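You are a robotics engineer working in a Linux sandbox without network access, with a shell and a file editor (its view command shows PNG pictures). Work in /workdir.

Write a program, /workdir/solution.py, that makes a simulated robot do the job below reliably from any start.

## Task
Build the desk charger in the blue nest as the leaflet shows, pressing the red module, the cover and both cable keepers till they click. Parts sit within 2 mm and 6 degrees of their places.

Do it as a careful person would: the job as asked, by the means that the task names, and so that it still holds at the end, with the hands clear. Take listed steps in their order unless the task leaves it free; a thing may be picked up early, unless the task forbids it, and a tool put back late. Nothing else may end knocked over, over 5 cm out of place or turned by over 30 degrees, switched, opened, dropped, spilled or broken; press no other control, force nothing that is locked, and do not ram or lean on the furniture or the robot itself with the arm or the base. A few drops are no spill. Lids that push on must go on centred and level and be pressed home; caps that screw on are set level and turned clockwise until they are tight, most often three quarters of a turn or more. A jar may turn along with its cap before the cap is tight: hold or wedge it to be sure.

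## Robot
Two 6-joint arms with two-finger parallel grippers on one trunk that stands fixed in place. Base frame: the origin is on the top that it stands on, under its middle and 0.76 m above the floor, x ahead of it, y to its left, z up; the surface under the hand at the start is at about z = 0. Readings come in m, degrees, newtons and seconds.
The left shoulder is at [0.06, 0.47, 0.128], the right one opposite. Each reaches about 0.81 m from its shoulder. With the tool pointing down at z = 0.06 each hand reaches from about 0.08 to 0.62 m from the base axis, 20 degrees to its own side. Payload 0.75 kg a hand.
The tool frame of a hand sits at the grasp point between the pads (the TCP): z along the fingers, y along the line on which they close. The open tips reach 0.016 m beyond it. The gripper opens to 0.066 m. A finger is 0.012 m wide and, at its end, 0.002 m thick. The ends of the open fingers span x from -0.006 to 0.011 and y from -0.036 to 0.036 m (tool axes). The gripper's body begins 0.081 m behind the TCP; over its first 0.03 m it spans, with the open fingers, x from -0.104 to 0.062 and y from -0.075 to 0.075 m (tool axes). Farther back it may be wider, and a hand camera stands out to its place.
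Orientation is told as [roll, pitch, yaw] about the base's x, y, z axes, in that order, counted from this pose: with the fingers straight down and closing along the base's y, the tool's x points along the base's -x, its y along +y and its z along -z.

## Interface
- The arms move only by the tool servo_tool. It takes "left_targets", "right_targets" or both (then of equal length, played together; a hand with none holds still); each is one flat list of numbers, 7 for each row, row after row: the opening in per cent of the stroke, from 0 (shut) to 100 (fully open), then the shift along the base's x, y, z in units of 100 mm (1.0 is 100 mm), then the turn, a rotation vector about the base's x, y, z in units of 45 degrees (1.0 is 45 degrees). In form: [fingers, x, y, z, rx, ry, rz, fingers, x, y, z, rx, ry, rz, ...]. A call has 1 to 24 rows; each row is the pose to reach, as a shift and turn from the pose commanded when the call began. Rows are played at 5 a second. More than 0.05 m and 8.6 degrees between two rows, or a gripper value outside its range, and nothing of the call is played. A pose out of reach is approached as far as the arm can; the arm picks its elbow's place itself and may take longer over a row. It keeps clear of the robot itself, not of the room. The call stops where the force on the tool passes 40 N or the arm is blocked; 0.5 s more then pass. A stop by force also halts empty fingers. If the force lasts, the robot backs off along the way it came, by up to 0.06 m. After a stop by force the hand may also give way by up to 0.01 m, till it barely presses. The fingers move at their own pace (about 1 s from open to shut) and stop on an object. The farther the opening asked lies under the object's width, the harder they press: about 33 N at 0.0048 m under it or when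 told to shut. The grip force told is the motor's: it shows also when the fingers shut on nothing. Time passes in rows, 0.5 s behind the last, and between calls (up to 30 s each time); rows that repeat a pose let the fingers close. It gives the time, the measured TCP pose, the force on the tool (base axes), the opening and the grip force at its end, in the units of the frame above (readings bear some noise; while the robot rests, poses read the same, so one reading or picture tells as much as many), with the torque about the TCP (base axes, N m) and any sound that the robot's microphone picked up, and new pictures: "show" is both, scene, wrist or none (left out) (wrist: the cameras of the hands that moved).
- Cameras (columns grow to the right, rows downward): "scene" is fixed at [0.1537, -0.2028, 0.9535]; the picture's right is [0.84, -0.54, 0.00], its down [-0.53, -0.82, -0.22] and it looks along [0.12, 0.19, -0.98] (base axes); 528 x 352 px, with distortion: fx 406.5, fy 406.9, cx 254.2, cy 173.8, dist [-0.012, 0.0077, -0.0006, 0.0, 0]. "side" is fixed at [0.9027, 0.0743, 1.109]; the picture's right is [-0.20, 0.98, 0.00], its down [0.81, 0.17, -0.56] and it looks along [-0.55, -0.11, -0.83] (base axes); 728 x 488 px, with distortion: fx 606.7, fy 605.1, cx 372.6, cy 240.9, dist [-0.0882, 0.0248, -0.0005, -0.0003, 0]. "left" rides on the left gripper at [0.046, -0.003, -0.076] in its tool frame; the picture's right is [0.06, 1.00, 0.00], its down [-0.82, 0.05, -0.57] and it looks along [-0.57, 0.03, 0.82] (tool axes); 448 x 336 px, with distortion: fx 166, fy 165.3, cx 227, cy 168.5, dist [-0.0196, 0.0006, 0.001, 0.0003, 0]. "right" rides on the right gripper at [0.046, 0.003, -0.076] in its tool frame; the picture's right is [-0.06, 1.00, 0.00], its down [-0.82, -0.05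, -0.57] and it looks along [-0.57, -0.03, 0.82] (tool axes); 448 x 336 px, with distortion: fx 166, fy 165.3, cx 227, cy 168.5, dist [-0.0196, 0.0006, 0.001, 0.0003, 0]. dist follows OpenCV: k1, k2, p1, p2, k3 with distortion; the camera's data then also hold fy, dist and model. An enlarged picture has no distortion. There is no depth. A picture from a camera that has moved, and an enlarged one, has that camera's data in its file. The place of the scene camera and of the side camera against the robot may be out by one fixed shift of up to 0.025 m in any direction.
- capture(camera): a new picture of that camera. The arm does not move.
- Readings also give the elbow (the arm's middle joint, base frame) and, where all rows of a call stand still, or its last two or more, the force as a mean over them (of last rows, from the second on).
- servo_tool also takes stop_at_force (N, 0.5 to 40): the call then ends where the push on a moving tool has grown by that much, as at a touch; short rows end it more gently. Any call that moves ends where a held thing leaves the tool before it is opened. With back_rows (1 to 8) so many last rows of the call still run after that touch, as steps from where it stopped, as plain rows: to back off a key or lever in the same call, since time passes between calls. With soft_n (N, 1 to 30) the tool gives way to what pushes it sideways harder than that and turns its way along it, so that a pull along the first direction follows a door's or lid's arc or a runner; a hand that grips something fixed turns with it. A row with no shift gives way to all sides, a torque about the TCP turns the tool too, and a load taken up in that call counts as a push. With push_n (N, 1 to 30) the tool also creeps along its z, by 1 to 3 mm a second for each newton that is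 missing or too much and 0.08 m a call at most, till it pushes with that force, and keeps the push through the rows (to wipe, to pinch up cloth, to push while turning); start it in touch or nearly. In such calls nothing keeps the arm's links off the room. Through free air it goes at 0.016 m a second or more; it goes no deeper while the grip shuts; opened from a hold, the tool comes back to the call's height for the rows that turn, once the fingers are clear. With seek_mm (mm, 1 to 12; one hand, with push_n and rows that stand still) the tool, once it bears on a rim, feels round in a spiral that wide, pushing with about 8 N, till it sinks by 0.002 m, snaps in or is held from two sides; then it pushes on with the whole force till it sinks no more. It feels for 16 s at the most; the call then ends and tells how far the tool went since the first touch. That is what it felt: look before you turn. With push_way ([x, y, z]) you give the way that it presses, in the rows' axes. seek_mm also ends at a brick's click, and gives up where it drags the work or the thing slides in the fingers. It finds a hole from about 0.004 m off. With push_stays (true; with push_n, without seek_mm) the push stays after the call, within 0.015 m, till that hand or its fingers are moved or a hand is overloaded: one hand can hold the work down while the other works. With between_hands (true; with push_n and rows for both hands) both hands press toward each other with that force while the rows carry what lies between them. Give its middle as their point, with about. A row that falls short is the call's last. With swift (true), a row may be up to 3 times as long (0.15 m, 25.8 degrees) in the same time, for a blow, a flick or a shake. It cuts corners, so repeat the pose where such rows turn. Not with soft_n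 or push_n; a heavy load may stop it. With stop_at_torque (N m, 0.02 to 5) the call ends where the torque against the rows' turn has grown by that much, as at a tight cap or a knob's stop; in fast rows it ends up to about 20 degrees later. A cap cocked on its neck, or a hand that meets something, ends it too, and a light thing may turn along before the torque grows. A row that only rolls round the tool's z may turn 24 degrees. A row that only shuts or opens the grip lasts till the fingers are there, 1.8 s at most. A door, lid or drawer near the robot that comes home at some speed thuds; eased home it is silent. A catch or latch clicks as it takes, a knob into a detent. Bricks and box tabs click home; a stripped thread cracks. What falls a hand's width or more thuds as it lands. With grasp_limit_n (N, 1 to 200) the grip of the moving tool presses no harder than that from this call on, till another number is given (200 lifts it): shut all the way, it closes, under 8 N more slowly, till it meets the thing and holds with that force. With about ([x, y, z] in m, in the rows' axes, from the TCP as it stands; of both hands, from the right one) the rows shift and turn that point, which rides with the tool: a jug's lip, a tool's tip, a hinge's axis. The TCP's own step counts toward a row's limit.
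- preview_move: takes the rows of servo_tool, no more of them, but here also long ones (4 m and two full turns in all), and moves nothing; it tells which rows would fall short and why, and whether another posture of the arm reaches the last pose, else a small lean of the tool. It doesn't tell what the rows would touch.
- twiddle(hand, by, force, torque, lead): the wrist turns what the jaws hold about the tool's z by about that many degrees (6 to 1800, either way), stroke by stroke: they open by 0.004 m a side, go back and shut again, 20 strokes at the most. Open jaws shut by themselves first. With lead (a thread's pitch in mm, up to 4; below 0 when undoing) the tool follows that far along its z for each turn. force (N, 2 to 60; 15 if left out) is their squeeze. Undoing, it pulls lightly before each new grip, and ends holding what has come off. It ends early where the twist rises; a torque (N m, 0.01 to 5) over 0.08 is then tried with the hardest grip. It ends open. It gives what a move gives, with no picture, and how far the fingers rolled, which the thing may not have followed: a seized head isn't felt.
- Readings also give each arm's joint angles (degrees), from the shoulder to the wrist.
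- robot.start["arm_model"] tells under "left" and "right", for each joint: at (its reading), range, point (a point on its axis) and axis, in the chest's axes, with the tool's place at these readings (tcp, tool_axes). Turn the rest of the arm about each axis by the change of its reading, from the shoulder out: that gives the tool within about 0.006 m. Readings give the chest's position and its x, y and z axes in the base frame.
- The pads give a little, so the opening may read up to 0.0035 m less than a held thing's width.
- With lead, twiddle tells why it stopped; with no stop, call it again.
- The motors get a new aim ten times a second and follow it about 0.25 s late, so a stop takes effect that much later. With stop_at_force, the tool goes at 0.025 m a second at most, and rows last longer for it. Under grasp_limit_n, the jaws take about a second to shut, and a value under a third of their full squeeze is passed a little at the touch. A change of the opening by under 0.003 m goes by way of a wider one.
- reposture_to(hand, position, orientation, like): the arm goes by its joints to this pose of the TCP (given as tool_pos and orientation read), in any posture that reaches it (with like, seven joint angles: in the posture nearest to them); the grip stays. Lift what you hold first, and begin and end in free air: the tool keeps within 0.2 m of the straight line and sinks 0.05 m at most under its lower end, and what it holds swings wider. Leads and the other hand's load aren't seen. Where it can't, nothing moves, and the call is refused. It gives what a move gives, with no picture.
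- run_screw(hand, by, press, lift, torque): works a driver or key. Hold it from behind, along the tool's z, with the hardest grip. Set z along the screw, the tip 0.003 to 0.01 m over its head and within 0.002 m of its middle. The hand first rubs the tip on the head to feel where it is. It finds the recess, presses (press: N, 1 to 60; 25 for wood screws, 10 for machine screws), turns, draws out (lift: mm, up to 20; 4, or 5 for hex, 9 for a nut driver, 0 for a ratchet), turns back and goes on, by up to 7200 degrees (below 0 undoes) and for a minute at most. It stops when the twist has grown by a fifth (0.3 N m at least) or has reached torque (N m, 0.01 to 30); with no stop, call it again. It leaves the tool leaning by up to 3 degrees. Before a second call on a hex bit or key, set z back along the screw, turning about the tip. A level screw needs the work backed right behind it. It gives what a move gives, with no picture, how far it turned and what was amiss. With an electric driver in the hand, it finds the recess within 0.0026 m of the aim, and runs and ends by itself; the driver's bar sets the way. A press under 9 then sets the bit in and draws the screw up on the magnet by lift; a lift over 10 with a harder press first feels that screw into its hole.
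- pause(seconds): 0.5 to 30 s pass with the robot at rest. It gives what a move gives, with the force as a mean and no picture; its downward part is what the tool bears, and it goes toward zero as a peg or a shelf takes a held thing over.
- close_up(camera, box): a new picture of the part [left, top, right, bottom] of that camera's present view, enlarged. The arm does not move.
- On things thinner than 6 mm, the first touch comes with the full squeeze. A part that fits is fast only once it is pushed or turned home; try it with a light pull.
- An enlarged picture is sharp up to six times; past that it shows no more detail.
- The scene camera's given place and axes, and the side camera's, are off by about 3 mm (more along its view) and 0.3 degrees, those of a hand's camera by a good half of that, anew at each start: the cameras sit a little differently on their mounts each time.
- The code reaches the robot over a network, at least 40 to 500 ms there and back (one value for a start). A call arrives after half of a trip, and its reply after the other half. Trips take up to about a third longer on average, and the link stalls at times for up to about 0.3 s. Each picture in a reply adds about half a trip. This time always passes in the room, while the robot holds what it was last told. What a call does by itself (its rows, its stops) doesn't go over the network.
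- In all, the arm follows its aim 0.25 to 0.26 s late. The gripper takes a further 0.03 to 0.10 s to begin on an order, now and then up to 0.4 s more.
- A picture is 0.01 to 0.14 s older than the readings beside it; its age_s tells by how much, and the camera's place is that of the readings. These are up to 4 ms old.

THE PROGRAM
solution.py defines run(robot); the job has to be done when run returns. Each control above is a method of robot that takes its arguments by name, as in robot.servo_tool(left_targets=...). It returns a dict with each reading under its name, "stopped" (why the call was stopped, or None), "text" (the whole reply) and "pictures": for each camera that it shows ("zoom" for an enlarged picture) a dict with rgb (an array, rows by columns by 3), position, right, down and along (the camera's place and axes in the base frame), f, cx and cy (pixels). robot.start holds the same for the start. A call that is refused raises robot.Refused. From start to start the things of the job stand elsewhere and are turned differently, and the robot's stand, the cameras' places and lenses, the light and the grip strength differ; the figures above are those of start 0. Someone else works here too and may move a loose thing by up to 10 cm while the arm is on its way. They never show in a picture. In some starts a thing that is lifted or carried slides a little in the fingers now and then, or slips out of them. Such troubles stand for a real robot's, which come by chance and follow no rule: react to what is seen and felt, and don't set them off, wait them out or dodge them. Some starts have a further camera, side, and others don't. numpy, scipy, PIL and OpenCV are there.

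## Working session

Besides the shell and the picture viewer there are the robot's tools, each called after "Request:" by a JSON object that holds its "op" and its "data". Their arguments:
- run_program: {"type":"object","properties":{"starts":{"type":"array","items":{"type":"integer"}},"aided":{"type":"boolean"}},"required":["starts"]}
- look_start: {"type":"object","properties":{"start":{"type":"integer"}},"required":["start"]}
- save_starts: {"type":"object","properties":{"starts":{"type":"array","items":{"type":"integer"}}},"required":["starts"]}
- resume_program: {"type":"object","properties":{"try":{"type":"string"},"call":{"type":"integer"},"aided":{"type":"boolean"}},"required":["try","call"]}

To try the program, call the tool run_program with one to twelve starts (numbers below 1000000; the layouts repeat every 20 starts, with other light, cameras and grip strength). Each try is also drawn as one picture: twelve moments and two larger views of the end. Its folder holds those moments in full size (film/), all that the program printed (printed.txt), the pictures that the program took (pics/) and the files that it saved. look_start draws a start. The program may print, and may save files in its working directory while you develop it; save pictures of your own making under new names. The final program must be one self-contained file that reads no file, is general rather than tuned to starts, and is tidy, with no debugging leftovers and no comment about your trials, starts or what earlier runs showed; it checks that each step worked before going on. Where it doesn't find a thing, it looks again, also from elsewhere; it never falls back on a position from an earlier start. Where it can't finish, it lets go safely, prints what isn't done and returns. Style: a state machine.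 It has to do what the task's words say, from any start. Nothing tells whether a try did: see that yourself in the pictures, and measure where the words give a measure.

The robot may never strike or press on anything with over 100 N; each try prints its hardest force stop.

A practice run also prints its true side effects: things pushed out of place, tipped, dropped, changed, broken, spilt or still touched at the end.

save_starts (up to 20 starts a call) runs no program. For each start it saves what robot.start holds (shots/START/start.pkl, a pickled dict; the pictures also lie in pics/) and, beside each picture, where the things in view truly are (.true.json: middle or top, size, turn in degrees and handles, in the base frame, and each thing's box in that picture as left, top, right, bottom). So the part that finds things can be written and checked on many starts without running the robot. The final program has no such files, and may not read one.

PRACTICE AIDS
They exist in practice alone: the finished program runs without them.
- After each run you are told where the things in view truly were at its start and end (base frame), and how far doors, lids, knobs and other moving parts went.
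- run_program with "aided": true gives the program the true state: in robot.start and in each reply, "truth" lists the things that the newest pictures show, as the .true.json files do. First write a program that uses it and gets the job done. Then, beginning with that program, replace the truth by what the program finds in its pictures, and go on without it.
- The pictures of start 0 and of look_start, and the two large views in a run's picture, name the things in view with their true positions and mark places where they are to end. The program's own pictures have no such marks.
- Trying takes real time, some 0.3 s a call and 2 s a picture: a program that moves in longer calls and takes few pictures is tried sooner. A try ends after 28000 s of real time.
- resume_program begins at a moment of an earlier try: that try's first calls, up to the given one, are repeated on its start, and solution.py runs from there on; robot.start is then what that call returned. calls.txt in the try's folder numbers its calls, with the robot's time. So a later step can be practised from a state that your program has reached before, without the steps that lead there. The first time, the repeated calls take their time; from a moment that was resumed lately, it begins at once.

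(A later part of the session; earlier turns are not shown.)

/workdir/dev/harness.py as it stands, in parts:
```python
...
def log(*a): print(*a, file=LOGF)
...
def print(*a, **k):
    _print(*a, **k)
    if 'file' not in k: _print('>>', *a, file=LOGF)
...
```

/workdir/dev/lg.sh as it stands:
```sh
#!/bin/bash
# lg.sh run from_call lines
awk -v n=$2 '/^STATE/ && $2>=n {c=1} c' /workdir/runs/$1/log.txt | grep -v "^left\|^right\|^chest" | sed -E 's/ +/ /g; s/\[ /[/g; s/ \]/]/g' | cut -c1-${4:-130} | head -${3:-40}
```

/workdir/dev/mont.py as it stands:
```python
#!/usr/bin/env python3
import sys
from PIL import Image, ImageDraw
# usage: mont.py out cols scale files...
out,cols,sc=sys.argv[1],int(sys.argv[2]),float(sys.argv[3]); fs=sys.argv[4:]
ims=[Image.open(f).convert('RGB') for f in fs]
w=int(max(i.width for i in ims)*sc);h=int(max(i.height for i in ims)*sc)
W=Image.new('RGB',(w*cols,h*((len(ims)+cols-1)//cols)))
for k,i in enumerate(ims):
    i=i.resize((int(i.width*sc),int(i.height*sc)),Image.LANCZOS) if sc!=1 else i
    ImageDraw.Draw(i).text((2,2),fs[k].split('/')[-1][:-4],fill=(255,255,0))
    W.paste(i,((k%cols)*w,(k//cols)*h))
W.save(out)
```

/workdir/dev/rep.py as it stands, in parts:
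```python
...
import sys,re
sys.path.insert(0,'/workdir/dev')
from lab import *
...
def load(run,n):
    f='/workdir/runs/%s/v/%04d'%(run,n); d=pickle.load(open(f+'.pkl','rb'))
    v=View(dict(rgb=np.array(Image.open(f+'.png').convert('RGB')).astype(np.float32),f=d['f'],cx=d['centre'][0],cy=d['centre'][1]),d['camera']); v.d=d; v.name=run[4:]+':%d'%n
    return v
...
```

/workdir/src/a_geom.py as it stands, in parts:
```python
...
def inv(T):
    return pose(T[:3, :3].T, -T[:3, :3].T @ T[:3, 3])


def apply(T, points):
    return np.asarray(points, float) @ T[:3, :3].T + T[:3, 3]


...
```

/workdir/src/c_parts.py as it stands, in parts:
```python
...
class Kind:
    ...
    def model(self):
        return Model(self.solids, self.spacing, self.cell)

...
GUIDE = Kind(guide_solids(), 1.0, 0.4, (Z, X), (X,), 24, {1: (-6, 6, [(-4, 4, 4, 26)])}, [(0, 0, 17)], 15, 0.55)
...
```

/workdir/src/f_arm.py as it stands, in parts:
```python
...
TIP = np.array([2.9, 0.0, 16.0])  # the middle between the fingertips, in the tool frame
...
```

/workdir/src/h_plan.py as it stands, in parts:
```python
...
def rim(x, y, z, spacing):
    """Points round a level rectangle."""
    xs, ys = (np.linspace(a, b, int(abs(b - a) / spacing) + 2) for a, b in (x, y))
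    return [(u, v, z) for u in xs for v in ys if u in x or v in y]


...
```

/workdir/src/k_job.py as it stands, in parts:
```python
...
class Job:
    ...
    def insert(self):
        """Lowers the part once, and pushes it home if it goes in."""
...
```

```bash
cd /workdir; for k in 'lower housing' 'main board' 'light guide' 'cooling block' 'red module' 'mains inlet' 'orange port block' 'blue port block'; do python dev/ins.py 028_start229 "$k" 420; done; grep -n "^STATE.*blue port block insert\|^>>" runs/028_start229/log.txt | head -8
```

```text
028 229 L0 (0.2 0.3 3.3) b3[0.2 -0.6] (-0.1 -0.1 0.4) 
028 229 L15 (0.2 -0.0 5.1) b3[0.2 -1.0] (-0.4 -0.4 -0.5) 
028 229 L0 (0.8 0.1 0.8) b3[0.2 -0.2] (-0.3 -0.4 -1.2) 
028 229 L0 (-0.3 0.6 0.0) b3[0.4 -0.1] (-0.5 -0.2 -0.4) 
028 229 L45 (-0.3 0.5 0.7) SNAP 
028 229 L15 (-0.2 -1.1 10.0) b3[0.1 -1.3] (0.0 -0.3 -1.4) 
028 229 L0 (-0.8 -0.4 9.0) b3[0.2 0.0] (0.6 -0.0 -0.1) 
028 229 L15 (0.7 -0.1 11.7) b3[0.1 0.0] (0.4 2.7 9.7)  | L15 (0.1 2.4 9.4) b3[0.1 -0.2] (0.2 2.9 4.3)  | L15 (-0.7 -0.9 9.7) b3[0.2 -1.8] (-0.0 -1.4 1.1)  | L1 (-0.0 -0.0 9.2) b3[0.0 -0.1] (0.4 -1.6 2.4)  | L1 (0.2 0.6 8.4) b3[0.1 -0.4] (0.0 -1.3 1.9)  | L1 (-0.6 -0.3 14.7) (0.6 -1.7 15.1)  | L1 (0.8 0.2 14.2)  | L1 (0.2 -0.4 13.8)  | L1 (-0.8 0.1 13.6) (-1.4 -3.7 15.9)  | L1 (-1.0 -1.7 9.1) b3[0.1 0.0] (-0.0 -2.2 2.7)  | L1
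110:>> main board: something is in the way of the fingers
498:STATE 339 blue port block insert t=696 real=1321
510:STATE 345 blue port block insert t=707 real=1350
522:STATE 351 blue port block insert t=718 real=1388
548:>> blue port block: it does not sit in its place
605:>> blue port block: its place is not where it was
673:>> blue port block: its place is not where it was
719:>> lower housing: it may have come loose
```

```bash
cd /workdir; bash dev/lg.sh 028_start229 322 78 140; ls runs/028_start229/v | grep -E "^03[3-6].o" | tr '\n' ' '
```

```text
STATE 323 orange port block accept t=663 real=1262
STATE 323 blue port block find t=663 real=1262
 mv 324 l free to [347.83 103.17 78.71] miss [2.73 1.32 -1.21] F [1.4 0.4 -1.6] w 65.8
 mv 326 l free to [346.52 93.05 80.83] miss [0.44 0.29 -0.13] F [0.9 -0.4 -0.1] w 65.8
 adopt 0327 BLUE_PORT [340.41 97.16 21.87] yaw -159.8 tilt 0.4 sup [0.75 0.76] z [21.59 21.69]
 misfit [-82.93 148.03 -11.33 0.37 0.41 -75.17]
STATE 327 blue port block choose t=672 real=1277
 plan 1.44 left w 18.1 final lean 15/15 tip [0. 1.16 14.85] goal [200.73 0.83 23.11]
STATE 327 blue port block pick t=672 real=1277
 mv 328 l free to [342.43 89.14 73.18] miss [-0.42 -0.35 0.25] F [2. -3. 0.5] w 26.9
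 track 0329 BLUE_PORT OK sup [0.81 0.8] inn [1.78 -1.12 -1.28 -0.15 -0.16 0.05] z 2.9
 mv 330 l free to [344.37 88.01 57.42] miss [0.47 -1.01 0.21] F [2.2 -2.7 -0.6] w 26.9
 mv 331 l free to [343.78 88.91 41.05] miss [-0.23 -0.15 -0.16] F [-2.6 4.6 -0.4] w 26.9
 mv 333 l cont to [343.89 88.21 53.43] miss [-0.04 -0.38 0.19] F [-0.8 0.9 -1.7] w 17.0
 mv 334 l free to [343.6 88.87 74.9] miss [-0.29 0.66 -0.53] F [-2.6 4.9 -2.9] w 17.0
 track 0335 BLUE_PORT OK sup [0.7 0.7] inn [-0.41 0.23 -0.22 0.15 0.95 0.13] z 1.2
STATE 335 blue port block carry t=688 real=1303
 mv 336 l free to [208.45 2.31 93.47] miss [-1.01 0.69 1.38] F [-4.5 10.2 -1.8] w 17.0
STATE 336 blue port block align t=693 real=1310
 track 0337 BLUE_PORT OK sup [0.55 0.56] inn [1.68 -0. -1.45 -0.39 -4.2 0.05] z 1.1
 track 0337 HOUSING OK sup [0.68 0.68] inn [0.07 0.45 0.07 -0.26 0.12 0.19] z 1.2
 track 0337 BOARD OK sup [0.47] inn [-0.03 0.14 0.06 0.19 0.45 -0.16] z 1.4
 track 0337 NEST OK sup [0.9] inn [-0.24 0.42 -0.63 -0.22 -0.12 0.15] z 2.8
 mv 338 l free to [209.82 1.26 70.82] miss [-0.03 -0.33 0.] F [0.7 -2.6 -1.1] w 17.0
 track 0339 BLUE_PORT OK sup [0.62 0.63] inn [0.28 -0.14 0.5 -0.51 -0.69 -0.18] z 1.3
 track 0339 BOARD OK sup [0.47 0.47] inn [0.12 0.41 0.1 0.29 0.54 -0.15] z 2.0
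 track 0339 HOUSING OK sup [0.63] inn [-0.13 -0.08 -0.04 -0.02 0.71 0.1] z 2.4
 track 0339 NEST OK sup [0.89] inn [-0.32 0.07 -0.12 -0.83 1.17 -0.09] z 4.3
STATE 339 blue port block insert t=696 real=1321
 mv 340 l cont to [209.29 2.46 68.73] miss [-0.4 0.73 -0.26] F [-0.5 1.7 -0.7] w 17.0
 mv 341 l free to [209.99 1.04 69.03] miss [0.3 -0.69 0.04] F [2.3 -6.3 0.] w 17.0
 mv 342 l cont to [209.69 1.08 64.93] miss [0. -0.63 1.95] F [3.6 -5.6 3.8] w 17.0
 misfit [0.68 -0.08 11.65 -0.07 -0.21 -0.16]
 mv 343 l cont to [211.7 1.01 62.76] miss [2.03 -0.67 10.47] F [-0.7 4.9 9.4] w 17.0
 bear 3 [211.8 1.12 62.76] F [2.8 -1.9 10.3]
 track 0345 BLUE_PORT OK sup [0.51 0.56] inn [-3.34 -0.13 2.3 -0. 9.87 -0.32] z 4.2
 track 0345 BOARD OK sup [0.49 0.49] inn [0.53 0.32 -0.34 0.31 0.28 -0.17] z 1.7
 track 0345 NEST NO sup [0.93] inn [0.27 0.45 -0.3 -0.69 0.99 -0.07] z 4.6
 track 0345 HOUSING OK sup [0.5] inn [0.44 0.08 0.5 0.17 0.19 -0.22] z 2.5
 misfit [0.41 2.71 9.69 0.36 0.41 -0.31]
STATE 345 blue port block insert t=707 real=1350
 mv 346 l cont to [211.36 2.92 64.94] miss [1.54 0.41 -3.64] F [2.7 -4.4 -2.2] w 17.0
 mv 347 l free to [210.56 3.11 66.84] miss [0.74 0.6 -1.73] F [-0.8 2.6 -2.2] w 17.0
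 mv 348 l cont to [212.06 2.15 62.37] miss [2.25 -0.34 -0.2] F [1.2 -1.8 -0.5] w 17.0
 misfit [0.14 2.39 9.43 0.41 -0.17 0.19]
 mv 349 l cont to [211.86 1.61 56.58] miss [2.07 -0.37 4.71] F [-4. 6.4 1.4] w 17.0
 bear 3 [211.96 1.61 56.39] F [-1.4 3.5 6.3]
 track 0351 BLUE_PORT OK sup [0.49 0.57] inn [-3.6 -0.69 1.83 -1.44 9.74 0.22] z 2.9
 track 0351 BOARD OK sup [0.5 0.5] inn [-0.33 0.18 0.04 0.29 0.49 0.15] z 1.2
 track 0351 HOUSING NO sup [0.37] inn [0.02 -0.08 1.3 0.2 -0.23 -0.01] z -1.0
 track 0351 NEST OK sup [0.89] inn [0.04 0.33 -0.38 -0.51 0.94 -0.07] z 3.3
 misfit [0.21 2.9 4.35 0.76 0.4 -0.05]
STATE 351 blue port block insert t=718 real=1388
 mv 352 l cont to [211.27 3.5 64.28] miss [2.39 0.82 -3.57] F [3.8 -5.6 -2.4] w 17.0
 mv 353 l free to [210.98 2.5 65.1] miss [2.09 -0.18 -2.75] F [5.3 -10.8 -1.4] w 17.0
 mv 354 l cont to [208.57 2.74 61.9] miss [-0.3 0.08 0.06] F [0.8 -2. -1.8] w 17.0
 misfit [-0.72 -0.9 9.74 0.06 0.08 -0.01]
 mv 355 l cont to [208.37 1.8 55.52] miss [-1.16 -0.31 4.37] F [-4.1 9.6 -0.6] w 17.0
 bear 3 [208.27 1.92 53.74] F [3.3 -5.9 6.2]
 track 0357 BLUE_PORT OK sup [0.5 0.62] inn [-3.87 -0.95 1.3 -2.22 10.35 -0.07] z 2.5
 track 0357 BOARD NO sup [0.1 0.29] inn [-4.21 0.09 1.05 -0.41 1.72 -0.63] z 4.7
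 track 0357 HOUSING NO sup [0.31 0.32] inn [-3.7 -0.73 1. -0.83 0.36 0.25] z 4.4
 track 0357 NEST OK sup [0.84 0.84] inn [-0.25 0.02 0.09 -0.5 1.08 -0.11] z 3.1
 misfit [-0.01 -1.39 1.11 -1.39 -0.21 -0.26]
 mv 359 l cont to [208.69 1.75 65.36] miss [-0.09 -0.61 0.19] F [3.1 -5.9 -0.3] w 22.9
 mv 360 l free to [209.1 0.9 81.33] miss [0.41 -0.85 -0.02] F [4.5 -11.1 1.] w 22.9
STATE 360 blue port block check t=736 real=1441
 mv 361 l free to [201.48 12.87 91.79] miss [-1.96 -0.7 0.54] F [1.6 -5.5 1.3] w 66.0
 track 0362 NEST OK sup [0.89 0.89] inn [0.3 0.08 -0.37 0.38 0.21 0.08] z 1.9
 track 0362 HOUSING NO sup [0.28] inn [-0.2 -0.99 -0.02 -0.15 0.12 -0.02] z -1.0
 track 0362 BOARD NO sup [0.44] inn [-3.53 0.24 2.68 -0.41 0.77 -0.12] z 6.8
 track 0362 BLUE_PORT OK sup [0.67 0.67] inn [-2.4 -0.21 -0.4 0.07 2.87 0.12] z 3.1
 mv 363 l free to [191.24 -1.55 93.49] miss [-1.6 1.1 1.46] F [-1.2 3. -1.3] w 66.0
 track 0364 NEST OK sup [0.66 0.66] inn [-0.16 0.81 -0.8 -0.26 0.13 -0.13] z 2.6
 track 0364 HOUSING NO sup [0.27] inn [-1.18 0.08 1.35 -0.55 1.31 0.16] z -1.0
 track 0364 BOARD NO sup [0.09] inn [-0.06 -0.41 -0.57 -0.37 -0.6 1.68] z -1.0
 track 0364 BLUE_PORT OK sup [0.69 0.68] inn [-0.86 -0.49 0.71 -0.99 2.38 0.29] z 2.4
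 misfit [0.09 -3.3 0.74 -4.74 -0.29 -0.1]
0335o.png 0337o.png 0339o.png 0345o.png 0351o.png 0357o.png 0362o.png 0364o.png 
```

```bash
cd /workdir; R=runs/028_start229/v; python dev/mont.py /tmp/m.png 4 0.85 $R/0335o.png $R/0337o.png $R/0339o.png $R/0345o.png $R/0351o.png $R/0357o.png $R/0362o.png $R/0364o.png; python - <<'EOF'
import pickle
for n in (335,337,339,345,351,357,362):
    d=pickle.load(open('/workdir/runs/028_start229/v/%04d.pkl'%n,'rb'))
    print(n,[(t['name'][:6],[round(1000*x) for x in t['centre']],t['yaw'],t.get('tilt')) for t in d['truth'] if t['name'][:4] in('blue','lowe','oran')], d['tool'][:3,2].round(2),d['tool'][:3,1].round(2))
EOF
```

```text
335 [('lower ', [181, 47, 26], -84.0, 0), ('blue p', [339, 96, 57], -159.0, 1), ('orange', [173, -3, 33], -84.0, 0)] [-0.08  0.24 -0.97] [0.94 0.35 0.01]
337 [('lower ', [181, 47, 26], -84.0, 0), ('blue p', [198, -1, 74], -84.0, 1), ('orange', [173, -3, 33], -84.0, 0)] [-0.25 -0.02 -0.97] [-0.09  1.    0.  ]
339 [('lower ', [181, 47, 26], -84.0, 0), ('blue p', [198, -1, 52], -84.0, 3), ('orange', [173, -3, 33], -84.0, 0)] [-0.31 -0.02 -0.95] [-0.09  1.    0.01]
345 [('lower ', [181, 47, 26], -84.0, 0), ('blue p', [200, -1, 44], -84.0, 10), ('orange', [173, -3, 32], -84.0, 0)] [-0.32 -0.03 -0.95] [-0.09  1.    0.  ]
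351 [('lower ', [181, 47, 26], -84.0, 0), ('blue p', [200, 0, 38], -84.0, 10), ('orange', [173, -3, 33], -84.0, 0)] [-0.32 -0.05 -0.95] [-0.1   1.   -0.02]
357 [('lower ', [178, 47, 29], -85.0, 6), ('blue p', [196, 0, 36], -84.0, 10), ('orange', [170, -3, 36], -85.0, 6)] [-0.33 -0.06 -0.94] [-0.09  1.   -0.03]
362 [('lower ', [178, 47, 29], -84.0, 5), ('blue p', [196, 0, 34], -85.0, 5), ('orange', [170, -3, 36], -85.0, 5)] [ 0.05 -0.2  -0.98] [ 0.24  0.95 -0.18]
```

View /tmp/m.png

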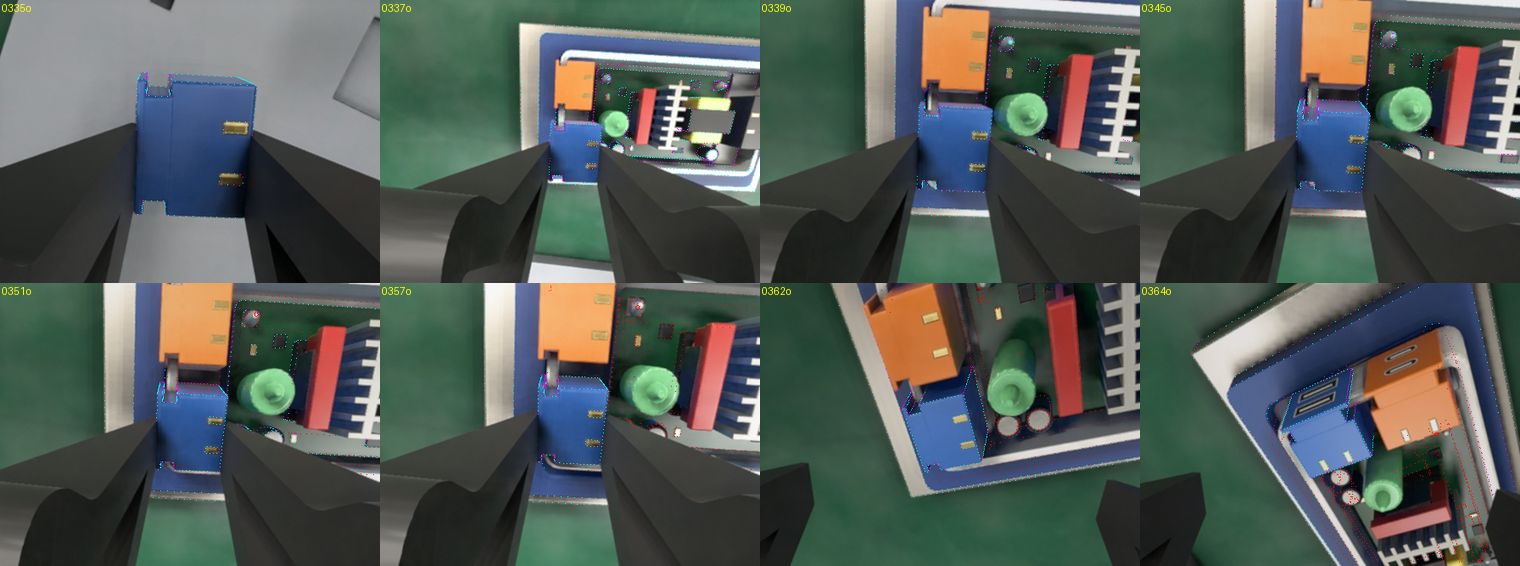

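```bash
cd /workdir; cat src/g_belief.py; cat > dev/tr.py <<'EOF'
# truth timeline of one thing: tr.py run name
import pickle,glob,sys
last=None
for f in sorted(glob.glob(f'/workdir/runs/{sys.argv[1]}/v/*.pkl')):
    d=pickle.load(open(f,'rb'))
    c=[([round(1000*x) for x in t['centre']],t['yaw'],t.get('tilt')) for t in d['truth'] or [] if t['name'].startswith(sys.argv[2])]
    key=[(x[0],x[2]) for x in c]
    if c and (last is None or len(last)!=len(key) or any(max(abs(a-b) for a,b in zip(p[0],q[0]))>1 or abs(p[1]-q[1])>2 for p,q in zip(key,last))): print(f[-8:-4],c,end='; '); last=key
print()
EOF
python dev/tr.py 028_start239 'light guide'
```

```text
# ---------------------------------------------------------------- what is believed about the room

class Thing:
    """A part, a fixture or a camera. Its local pose is in the base frame, or in its holder's tool frame."""

    def __init__(self, kind, local, holder=None):
        self.kind, self.local, self.holder, self.slot = kind, local, holder, None

    @property
    def pose(self):
        return self.holder.pose @ self.local if self.holder else self.local

    @property
    def middle(self):
        return apply(self.pose, self.kind.model.middle)

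    def correct(self, step):
        self.local = nudged(self.local, step)


class Camera(Thing):
    def __init__(self, name, picture, local, holder=None):
        super().__init__(None, local, holder)
        self.name, self.f, self.centre = name, picture['f'], np.array([picture['cx'], picture['cy']])
        self.shape, self.gain = np.array(picture['rgb'].shape[1::-1]), np.ones(3, np.float32)

    def close_up(self, robot, point, field):
        """An enlarged picture of a field that wide, in mm, round a point."""
        local = apply(inv(self.pose), point)
        size = self.shape * np.clip(field / local[2] * self.f / self.shape[1], 1 / 6, 1)
        corner = np.clip(local[:2] / local[2] * self.f + self.centre - size / 2, 0, self.shape - size)
        return self.enlarged(robot, corner, size)

    def enlarged(self, robot, corner, size):
        picture = robot('close_up', camera=self.name, box=np.r_[corner, corner + size].tolist())['pictures']['zoom']
        return dict(picture, rgb=picture['rgb'] * self.gain)

    def panorama(self, robot, area, resolution):
        """A view of a level area as if the camera looked straight down, joined from enlarged pictures."""
        local = apply(inv(self.pose), area)
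        pixels = (local[:, :2] / local[:, 2:] * self.f + self.centre).astype(np.float32)
        low, high = np.maximum(pixels.min(0), 0), np.minimum(pixels.max(0), self.shape)
        size = self.shape / (resolution * local[:, 2].mean() / self.f)
        counts = np.ceil((high - low - 6) / (size - 6)).astype(int)
        tiles = []
        for corner in itertools.product(*(np.linspace(a, b, n) for a, b, n in zip(low, high - size, counts))):
            frame = outline(*np.c_[corner, corner + size]).astype(np.float32)
            if cv2.intersectConvexConvex(frame, cv2.convexHull(pixels))[0] > 100:
                tiles.append(self.enlarged(robot, np.array(corner), size))
        return top_view(tiles, self, area, resolution)


def top_view(tiles, source, area, resolution):
    """Joins pictures from one camera; rows of the result run along y and columns along x."""
    def lens(picture):
        return np.array([[picture['f'], 0, picture['cx']], [0, picture['f'], picture['cy']], [0, 0, 1]])

    camera = pose(np.c_[Y, X, -Z], source.pose[:3, 3])
    cy, cx, _ = (camera[:3, 3] - area.min(0)) * resolution
    top = dict(f=camera[2, 3] * resolution, cx=cx, cy=cy)
    total = np.zeros((*(np.ptp(area[:, :2], axis=0) * resolution).astype(int), 4), np.float32)
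    for tile in tiles:
        fade = np.outer(*(np.minimum(np.arange(n), np.arange(n)[::-1]) for n in tile['rgb'].shape[:2])).astype(np.float32)
        warp = lens(top) @ (inv(camera) @ source.pose)[:3, :3] @ np.linalg.inv(lens(tile))
        total += cv2.warpPerspective(np.dstack([tile['rgb'] * fade[..., None], fade]), warp, total.shape[1::-1])
    return View(dict(top, rgb=total[..., :3] / (total[..., 3:] + 1e-6)), camera, source)


WORLD = Thing(None, np.eye(4))


class Belief:
    """A Kalman filter over the arms' errors and the poses of the cameras and things."""

    def __init__(self):
        self.members, self.P = [], np.zeros((0, 0))

    def admit(self, member, spread):
        """Takes in an arm or thing, or forgets what was known of it, with these standard deviations."""
        if member.slot is None:
            member.slot = slice(len(self.P), len(self.P) + len(spread))
            self.members.append(member)
            self.P = np.pad(self.P, (0, len(spread)))
        self.P[member.slot], self.P[:, member.slot] = 0, 0
        self.P[member.slot, member.slot] = np.diag(np.square(spread))

    def slope(self, thing, point):
        """How the thing's motion at a point, in the base's axes, depends on the state."""
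        J = np.zeros((6, len(self.P)))
        tool = thing.holder.pose if thing.holder else np.eye(4)
        if thing.slot:
            J[:, thing.slot] = lever(point - (tool @ thing.local)[:3, 3]) @ both(tool)
        if thing.holder:
            J[:, thing.holder.slot] = lever(point - tool[:3, 3]) @ thing.holder.slope()
        return J

    def doubt(self, thing, other, slack=(0,) * 6):
        """The covariance of the thing's pose against the other's, in the base's axes, if it may have moved by the slack."""
        point = thing.pose[:3, 3]
        H = self.slope(thing, point) - self.slope(other, point)
        axes = lever(point - thing.middle) @ both(thing.holder.pose if thing.holder else np.eye(4))
        return H @ self.P @ H.T + axes @ np.diag(np.square(slack)) @ axes.T

    def relate(self, thing, other, T, info):
        """Takes in that the thing has pose T if the other is where it is believed to be."""
        start = other.pose
        relative, moved = inv(start) @ T, np.zeros(len(self.P))
        for _ in range(3):
            now, frame = thing.pose, other.pose
            axes = both(start @ inv(frame))
            H = axes @ (self.slope(thing, now[:3, 3]) - self.slope(other, now[:3, 3]))
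            gain = self.P @ H.T @ np.linalg.solve(np.eye(6) + info @ H @ self.P @ H.T, info)
            step = gain @ (axes @ gap(frame @ relative, now) + H @ moved) - moved
            for member in self.members:
                member.correct(step[member.slot])
            moved += step
            if np.abs(step).max() < 0.3:
                break
        self.P -= gain @ H @ self.P
        self.P = (self.P + self.P.T) / 2

    def assume(self, thing, other, T, spread):
        """As relate, with a standard deviation for each of the other's axes."""
        axes = both(other.pose)
        self.relate(thing, other, T, axes @ np.diag(1 / np.square(spread)) @ axes.T)

    def loosen(self, things, spread):
        """Allows that the things have moved together by about that much."""
        G = np.zeros((len(self.P), 6))
        centre = apply(things[0].local, things[0].kind.model.middle)
        for thing in things:
            G[thing.slot] = lever(thing.local[:3, 3] - centre) * spread
        self.P += G @ G.T

    def age(self, arm):
        """Lets the part of the arm's error that changes with posture fade as the arm moves."""
        kept = np.exp(-np.linalg.norm(arm.joints - arm.noted) / 60)
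        rows = np.arange(len(self.P))[arm.slot][arm.PASSING]
        arm.error[arm.PASSING] *= kept
        self.P[rows] *= kept
        self.P[:, rows] *= kept
        self.P[rows, rows] += (1 - kept ** 2) * arm.SPREAD[arm.PASSING] ** 2
        arm.noted = arm.joints

    def hand(self, thing, holder):
        """Passes a thing to an arm, or with None to the room."""
        self.age(holder or thing.holder)
        T = thing.pose
        before = self.slope(thing, T[:3, 3])
        thing.holder, thing.local = holder, inv(holder.pose) @ T if holder else T
        after = self.slope(thing, T[:3, 3])
        own = after[:, thing.slot].copy()
        after[:, thing.slot] = 0
        A = np.eye(len(self.P))
        A[thing.slot] = np.linalg.solve(own, before - after)
        self.P = A @ self.P @ A.T

    def sight(self, view, camera, thing, slack=(0,) * 6):
        """Finds a thing in a view near where it is believed to be, or within the slack of that.

        Returns its pose, the share of its edges found and the information in them.
        """
        model, T = thing.kind.model, thing.pose
        scale = view.f / view.project(thing.middle)[1]
        doubt = self.doubt(thing, camera, slack) + np.diag([0.01, 0.01, 0.01, 0.02, 0.02, 0.02])
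        ray, centred = unit(thing.middle - view.camera[:3, 3]), lever(thing.middle - T[:3, 3])
        across = (np.eye(3) - np.outer(ray, ray)) @ centred[:3]
        blur = scale * np.sqrt(np.trace(across @ doubt @ across.T) / 2 + np.trace(doubt[3:, 3:]) * (0.004 * model.size) ** 2)
        prior, fine = (T, np.linalg.inv(6 * doubt)), (2.5, 1.6, 1.0)
        if blur > 0.2 * scale * model.size:
            T = Matcher(view, 110 / (scale * model.size)).best(model, T, 3 * blur)[1]
        widths = [w for w in (14, 9, 6, 4) if w < min(1.3 * blur, 0.04 * scale * model.size)] + list(fine)
        found = [fit(model, T, [view], widths, prior)]
        if blur > 2.5:
            found += [fit(model, anneal(model, prior[0], view, doubt, seed), [view], fine, prior) for seed in range(1 + 2 * (blur > 6))]
        return max(found, key=lambda result: result[1] - 0.004 * gap(result[0], prior[0]) @ (6 * prior[1]) @ gap(result[0], prior[0]))

    def surprise(self, thing, other, T, info, slack=(0,) * 6):
        """How far a measured pose is from the believed one, in standard deviations."""
        miss = gap(T, thing.pose)
        return float(np.sqrt(abs(miss @ np.linalg.solve(np.eye(6) + info @ self.doubt(thing, other, slack), info @ miss))))


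def tempered(info, model, T, eye):
    """The information of a fit, less what is lost because the model is not exact."""
    middle = apply(T, model.middle)
    ray = middle - eye
    floor = np.zeros((6, 6))
    floor[:3, :3] = (0.1 ** 2 + (0.0005 * np.linalg.norm(ray)) ** 2) * np.eye(3) + np.outer(ray, ray) * (0.25 / model.size) ** 2
    floor[3:, 3:] = (np.eye(3) - 0.7 * np.outer(unit(ray), unit(ray))) * (30 / model.size) ** 2
    floor = lever(T[:3, 3] - middle) @ floor @ lever(T[:3, 3] - middle).T
    return np.linalg.solve(np.eye(6) + info @ floor, info)
0020 [([513, -55, 16], 82.0, 2)]; 0123 [([511, -54, 44], 87.0, 2)]; 0126 [([197, 73, 68], -169.0, 2)]; 0128 [([196, 72, 44], -169.0, 2)]; 0134 [([196, 72, 36], -169.0, 2)]; 0282 [([196, 70, 36], -169.0, 0)]; 0354 [([184, 82, 32], -143.0, 74)]; 
```

```bash
cd /workdir; bash dev/lg.sh 028_start239 325 70 140; R=runs/028_start239/v; ls $R | grep -E "^03[3-6].\.png" | tr '\n' ' '
```

```text
STATE 325 blue port block choose t=621 real=1240
 plan 1.19 right w 18.1 final lean 0/0 tip [-0. 3. 13.5] goal [197.29 48.01 23.09]
STATE 325 blue port block pick t=621 real=1240
 mv 327 r free to [244.61 -96.41 61.53] miss [1.37 -1.69 0.01] F [-1.4 -5. -1.1] w 26.8
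 track 0328 BLUE_PORT OK sup [0.73 0.75] inn [-0.81 2. 0.32 -0.24 -0.16 0.13] z 2.9
 mv 329 r free to [242.77 -92.63 44.87] miss [0.2 1.08 -0.71] F [1. 4.4 -1.3] w 26.8
 mv 330 r free to [242.36 -93.77 29.99] miss [-0.19 -0.06 0.42] F [-0.6 -2.1 -0.4] w 26.8
 mv 332 r cont to [242.25 -94.25 42.97] miss [-0.67 -0.25 0.56] F [-2.6 -4.8 -0.4] w 16.8
 mv 333 r free to [241.83 -94.53 64.9] miss [-0.42 -0.28 -0.06] F [-1.5 -2.1 -1.5] w 16.8
 track 0334 BLUE_PORT OK sup [0.73 0.73] inn [-0.12 -0.54 0.39 -0.95 0.57 -0.06] z 0.9
STATE 334 blue port block carry t=637 real=1266
 mv 335 r free to [202.27 45.65 93.78] miss [-0.18 -0.47 1.14] F [-1.1 -6.1 -2.] w 16.8
STATE 335 blue port block align t=642 real=1276
 track 0336 BLUE_PORT OK sup [0.56 0.55] inn [-0.32 0.07 0.84 -0.09 -0.66 -0.17] z 1.4
 track 0336 BOARD OK sup [0.47 0.47] inn [0.68 -0.14 -0.2 -0.14 0.19 -0.] z 1.2
 track 0336 HOUSING OK sup [0.65] inn [0.1 0.12 -0.48 -0.2 0.15 0.24] z 1.8
 track 0336 NEST OK sup [0.95] inn [-0.08 0.2 -0.21 0.13 -0.04 0.23] z 1.8
 mv 337 r free to [202.32 45.73 71.92] miss [-0.52 -0.43 1.46] F [-1.5 -5. -0.3] w 16.8
 track 0338 BLUE_PORT OK sup [0.68 0.68] inn [-0.01 0.17 0.11 0.57 0.04 0.17] z 0.7
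 track 0338 BOARD OK sup [0.47 0.47] inn [0.37 -0.39 0.43 -0.3 -0.01 -0.4] z 2.7
 track 0338 NEST OK sup [0.91] inn [0.05 -0.08 -0.09 0.39 -0.01 0.19] z 2.2
 track 0338 HOUSING OK sup [0.59] inn [-0.08 0.09 0.15 -0.14 0.36 -0.03] z 1.4
STATE 338 blue port block insert t=645 real=1284
 mv 339 r cont to [203.13 46.38 68.61] miss [0.32 0.22 -0.29] F [0.3 -0.1 -0.6] w 16.8
 mv 340 r cont to [203.32 47.69 66.02] miss [0.5 1.53 3.12] F [-1.2 -3.2 1.1] w 16.8
 misfit [-1.76 -0.08 12.83 -0.06 0.43 -0.01]
STATE 340 blue port block insert t=650 real=1294
 mv 341 r cont to [202.72 46.08 66.57] miss [0.18 0.76 -2.32] F [1.1 3.7 -0.7] w 16.8
 mv 342 r free to [202.72 45.68 66.87] miss [0.18 0.36 -2.02] F [1.6 3.6 -0.7] w 16.8
 mv 343 r cont to [203.52 47.98 66.63] miss [0.98 2.66 3.74] F [2.1 6.5 2.2] w 16.8
 misfit [-2.18 0. 13.44 -0.08 0.63 -0.01]
STATE 343 blue port block insert t=654 real=1303
 mv 344 r cont to [202.92 45.98 67.18] miss [0.62 1.29 -1.72] F [3. 8.4 -0.2] w 16.8
 mv 345 r free to [201.72 45.28 67.28] miss [-0.58 0.58 -1.62] F [-0.5 -3.7 -2.5] w 16.8
 mv 346 r cont to [203.42 46.19 65.19] miss [1.11 1.49 2.3] F [1.2 4.1 0.9] w 16.8
 misfit [-0.37 0.61 11.98 0.14 0.34 -0.12]
 mv 347 r cont to [203.26 46.46 52.] miss [0.42 0.29 -0.2] F [-0.5 1.9 -0.4] w 16.8
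 bear 3 [203.36 46.56 52.] F [-0.3 -0.2 7.3]
 track 0349 BLUE_PORT OK sup [0.72 0.72] inn [-0.27 0.06 0.48 -0.13 0.25 -0.04] z 0.6
 track 0349 BOARD OK sup [0.42 0.42] inn [0.8 -0.13 -0.05 0.04 -0.15 0.06] z 1.7
 track 0349 NEST OK sup [0.8] inn [0.37 0.04 0.2 0.27 0.17 0.21] z 2.5
 misfit [-0.13 0.07 -1.06 -0.18 -0.02 0.1]
 mv 351 r cont to [202.49 44.34 57.03] miss [-0.13 -0.06 -0.12] F [-2.9 -10.3 -2.4] w 22.9
 mv 352 r free to [202.04 43.86 72.91] miss [-0.44 -0.48 -0.13] F [-2. -7.7 -2.9] w 22.9
STATE 352 blue port block check t=669 real=1339
 mv 353 r free to [187.98 48.63 92.18] miss [-4.15 0.7 1.55] F [-0.6 0.1 0.2] w 66.0
 track 0354 BOARD OK sup [0.43 0.43] inn [0.12 1.08 -0.97 -0.24 0.06 0.35] z 2.5
 track 0354 NEST OK sup [0.77] inn [0.39 -0.48 -1.42 -0.09 -1.04 0.16] z 3.5
 track 0354 HOUSING OK sup [0.55] inn [0.06 -0.26 -0.22 -0.14 0.23 -0.18] z 1.0
 track 0354 BLUE_PORT OK sup [0.76 0.76] inn [0.69 -0.31 -1.3 0.73 -0.56 0.55] z 1.2
 mv 355 r free to [200.8 42.99 89.69] miss [1.94 0.64 -0.63] F [1.7 4.5 -0.4] w 66.0
 track 0356 NEST OK sup [0.71 0.71] inn [-0.2 0.6 -0.88 -0.25 0.55 -0.12] z 3.0
 track 0356 HOUSING OK sup [0.68] inn [-0.19 -0.14 -0.02 -0.21 0.36 0.17] z 1.4
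 track 0356 BOARD OK sup [0.41] inn [0.18 -0.05 0.17 -0.17 0.08 0.28] z 1.4
 track 0356 BLUE_PORT OK sup [0.76 0.75] inn [-0.61 -0.56 0.81 -2.17 0.04 -0.29] z 2.5
 misfit [0.4 -0.11 -0.86 0.35 -0.3 0.2]
STATE 356 blue port block accept t=676 real=1352
STATE 356 top cover inspect t=676 real=1352
 mv 357 r free to [196.91 86.68 98.25] miss [0.48 -1.15 0.21] F [-2.6 -10.2 -2.6] w 66.0
 track 0358 NEST OK sup [0.72 0.72] inn [-1.02 -0.37 0.14 0.11 0.17 -0.03] z 2.0
 track 0358 HOUSING OK sup [0.6] inn [0.16 -0.08 -0.2 0.09 0.03 0.04] z 1.1
 track 0358 BOARD OK sup [0.55] inn [-0.13 0.02 -0.17 -0.02 0.26 0.61] z 2.1
 track 0358 HOUSING OK sup [0.6 0.6] inn [0.06 0. -0.12 0.15 0.01 -0.02] z 0.6
 misfit [-0.28 -0.32 0.42 0.07 0.08 -0.08]
 track 0358 BOARD OK sup [0.55 0.55] inn [-0.12 0.03 -0.12 0. 0.33 0.42] z 1.6
 misfit [-0.49 0.22 -0.21 -0. 0.01 0.46]
 track 0358 GUIDE NO sup [0.12 0.14] inn [-1.07 1.64 -2.58 0.75 -2.71 0.64] z 3.2
 track 0358 COOLER OK sup [0.6 0.6] inn [0.21 0.11 -0.48 -0.18 -0.36 0.09] z 1.1
 misfit [0.16 -0.26 -0.17 0.05 -0.11 -0.14]
 track 0358 MODULE OK sup [0.57 0.58] inn [-0.14 0.04 1.17 0.94 0.53 0.21] z 1.5
0334.png 0336.png 0338.png 0349.png 0354.png 0356.png 0358.png 0361.png 0363.png 0367.png 0369.png 
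```

```bash
cd /workdir; R=runs/028_start239/v; python dev/mont.py /tmp/m.png 3 0.9 $R/0338.png $R/0349.png $R/0354.png $R/0358.png $R/0367.png $R/0369.png; bash dev/lg.sh 028_start239 364 14 140
```

```text
STATE 369 light guide choose t=709 real=1402
>> light guide: there is no way to take hold of it
STATE 369 light guide recover t=709 real=1416
 mv 370 l cont to [187.36 75.68 121.88] miss [1.63 -0.16 -1.3] F [0.1 -0.5 -1.2] w 66.0
STATE 370 light guide review t=727 real=1436
 mv 372 l free to [-111.99 372.47 200.5] miss [0.3 0.4 -1.21] F [1.2 -1. -2.7] w 66.0
 track top TRAY OK sup [0.75] inn [0.42 -0.22 2.02 0.11 0.14 -0.11] z 1.3
 nest [202.5 97.85 10.41] moved [-0.07 -0.02 0.02 -0. 0.01 -0.04]
 mv 385 l free to [207.51 91.55 176.64] miss [-1.47 1.3 0.94] F [-3.3 9.3 -4.5] w 66.0
 nest [202.49 97.84 10.43] moved [-0.01 -0.02 0.02 -0. 0.01 -0.]
STATE 386 light guide inspect t=742 real=1469
 mv 387 l free to [179.83 110.88 92.67] miss [0.47 -0.49 -0.28] F [-0.3 1.4 -0.3] w 66.0
 track 0388 NEST OK sup [0.93 0.93] inn [0.32 -0. -0.57 -0.15 -0.35 -0.03] z 1.9
 track 0388 BOARD OK sup [0.56] inn [-0.19 0.47 0.05 0.13 -0.07 0.24] z 2.3
```

View /tmp/m.png

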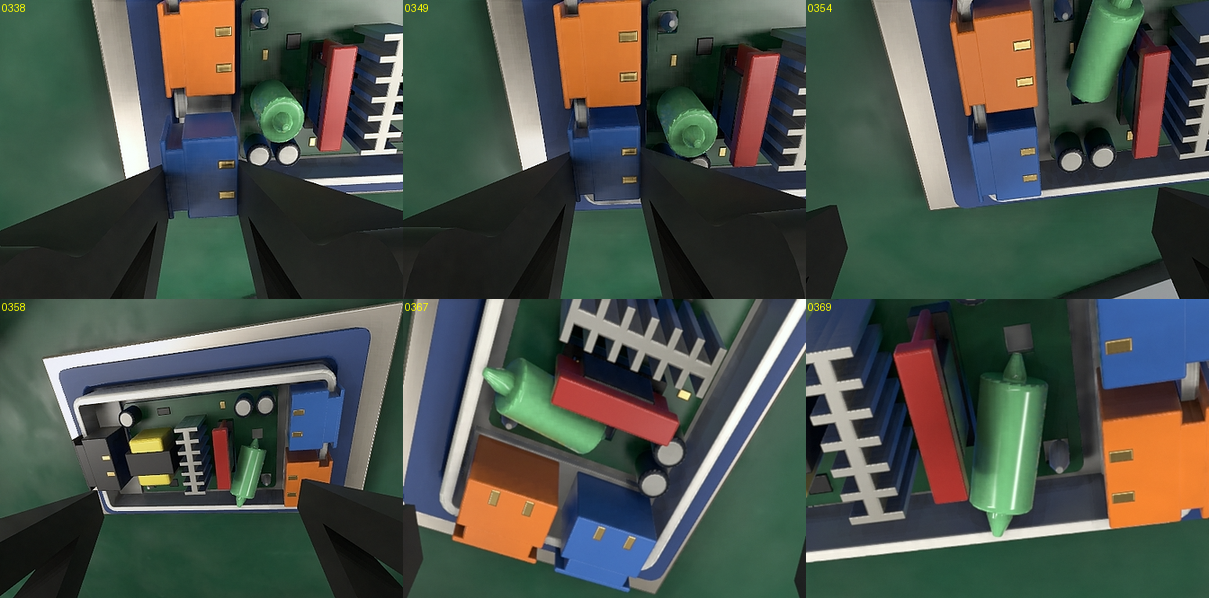

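```bash
cd /workdir; export OMP_NUM_THREADS=1 OPENBLAS_NUM_THREADS=1; cat > /tmp/a.py <<'EOF'
import sys; sys.path.insert(0,'/workdir/dev')
from rep import *
from scipy.spatial import cKDTree
def dense(opening):
    pts=[]
    for back in np.arange(0,40,0.5):
        x, y = (-2.2 - 0.367 * back, 7.9 + 0.192 * back), (0.1 * back, 1.7 + 0.442 * back)
        pts += rim(x, y, 16 - back, 0.5)
    p=np.array(pts)+(0,opening/2,0); return np.vstack([p,p*(1,-1,1)])
for d in sorted(glob.glob('/workdir/runs/02[678]_*')):
    if not os.path.exists(d+'/log.txt'): continue
    run=os.path.basename(d); out=''
    for line in open(d+'/log.txt'):
        m=re.match(r'STATE (\d+) (blue|orange) port block check',line)
        if m:
            n=int(m.group(1))-3
            if not os.path.exists(d+'/v/%04d.pkl'%n): continue
            v=pickle.load(open(d+'/v/%04d.pkl'%n,'rb'))
            G=[t[1] for t in v['things'] if t[0]=='GUIDE' and t[3]]
            if not G: continue
            H=[t[1] for t in v['things'] if t[0]=='HOUSING'][0]
            tree=cKDTree(apply(G[0],GUIDE.model.skin)); L=inv(H)@v['tool']
            out+=' %s w%.0f tip%s x%s d %.1f/%.1f'%(m.group(2)[0],v['width'],apply(L,TIP).round(0),L[:3,0].round(1),*[tree.query(apply(v['tool'],dense(v['width']+e)))[0].min() for e in (0,6.2)])
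    if out: print(run,out.replace('  ',' '))
EOF
python /tmp/a.py
```

```text
027_start200  o w20 tip[ 46. -12. 20.] x[-1.  0. -0.2] d 2.5/2.5 b w17 tip[48. 17. 20.] x[-0. -1.  0.3] d 5.4/3.7
027_start203  o w20 tip[ 49. -13. 20.] x[-1. -0. 0.] d 9.6/9.5 b w17 tip[49. 17. 20.] x[ 0. -1.  0.3] d 6.2/4.7
027_start207  o w17 tip[ 50. -14. 14.] x[ 0. 1. -0.] d 4.9/4.0 b w17 tip[47. 15. 21.] x[ 0. -1.  0.2] d 3.7/2.0
027_start208  o w17 tip[ 49. -12. 13.] x[ 0. 1. -0.] d 2.6/1.8 b w17 tip[49. 13. 21.] x[ 0.  1. -0.3] d 2.9/0.7
027_start210  o w17 tip[ 49. -11. 13.] x[ 0. -1. -0.3] d 4.5/3.2 b w17 tip[49. 16. 18.] x[ 0. -1. -0.] d 2.4/0.6
027_start212  o w17 tip[ 49. -15. 16.] x[ 0. 1. -0.] d 6.7/6.2 b w17 tip[49. 19. 22.] x[-0. -1. -0.] d 4.6/3.0
027_start213  o w17 tip[ 50. -14. 16.] x[-0. -1. -0.] d 4.7/3.0 b w17 tip[49. 18. 19.] x[-0. -1. -0.] d 4.4/2.5
027_start214  o w17 tip[ 48. -12. 15.] x[0. 1. 0.] d 3.6/3.0 b w17 tip[48. 19. 19.] x[ 0.  1. -0.2] d 6.0/4.6
027_start216  o w17 tip[ 49. -14. 14.] x[ 0. -1. -0.] d 3.1/2.4 b w17 tip[48. 17. 19.] x[-0.  1. -0.3] d 4.1/2.4
027_start218  o w17 tip[ 49. -11. 12.] x[ 0. 1. -0.] d 2.3/1.3 b w17 tip[48. 15. 22.] x[ 0.  1. -0.3] d 3.4/1.3
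028_start204  o w17 tip[ 49. -13. 14.] x[ 0. 1. -0.] d 2.8/2.0 b w17 tip[48. 17. 19.] x[-0. -1. -0.] d 2.7/1.3
028_start221  o w17 tip[ 49. -11. 13.] x[-0. 1. -0.] d 2.2/1.4 b w17 tip[48. 11. 23.] x[-0. -1. -0.] d 2.5/0.2
028_start222  o w17 tip[ 50. -16. 16.] x[0. 1. 0.] d 6.6/6.1 b w17 tip[49. 16. 23.] x[ 0. 1. -0.] d 3.5/1.3
028_start224  o w17 tip[ 49. -13. 12.] x[-0. 1. -0.] d 2.8/2.5 b w17 tip[49. 16. 21.] x[-0. -1.  0.3] d 5.1/3.2
028_start225  o w17 tip[ 49. -12. 15.] x[ 0. 1. -0.] d 3.5/2.6 b w17 tip[48. 17. 22.] x[ 0.  1. -0.3] d 4.7/3.1
028_start226  o w17 tip[ 48. -16. 11.] x[ 0. 1. -0.] d 5.6/5.1 b w17 tip[48. 16. 21.] x[ 0.  1. -0.3] d 5.2/3.2
028_start229  o w17 tip[ 49. -13. 21.] x[-0. -1. -0.] d 4.1/3.2 b w17 tip[49. 13. 23.] x[-0. -0.9 0.3] d 3.7/1.6
028_start231  o w20 tip[ 47. -13. 21.] x[-1.  0. -0.3] d 3.6/3.6 b w17 tip[48. 15. 20.] x[-0. -1.  0.3] d 3.9/2.1
028_start233  o w17 tip[ 48. -13. 16.] x[ 0. 1. -0.] d 4.2/3.2 b w17 tip[49. 16. 20.] x[ 0. -1. 0.] d 2.9/0.9
028_start235  o w17 tip[ 50. -12. 18.] x[ 0. -1. 0.] d 2.6/1.1 b w17 tip[47. 15. 20.] x[-0.  1. -0.3] d 2.9/1.1
028_start237  o w17 tip[ 48. -14. 13.] x[-0. 1. -0.] d 4.3/3.7 b w17 tip[48. 18. 22.] x[ 0.  1. -0.3] d 5.2/3.7
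028_start239  o w17 tip[ 48. -12. 19.] x[ 0. -1. -0.] d 2.6/0.7 b w17 tip[48. 17. 20.] x[ 0. -1. -0.] d 2.7/1.3
```

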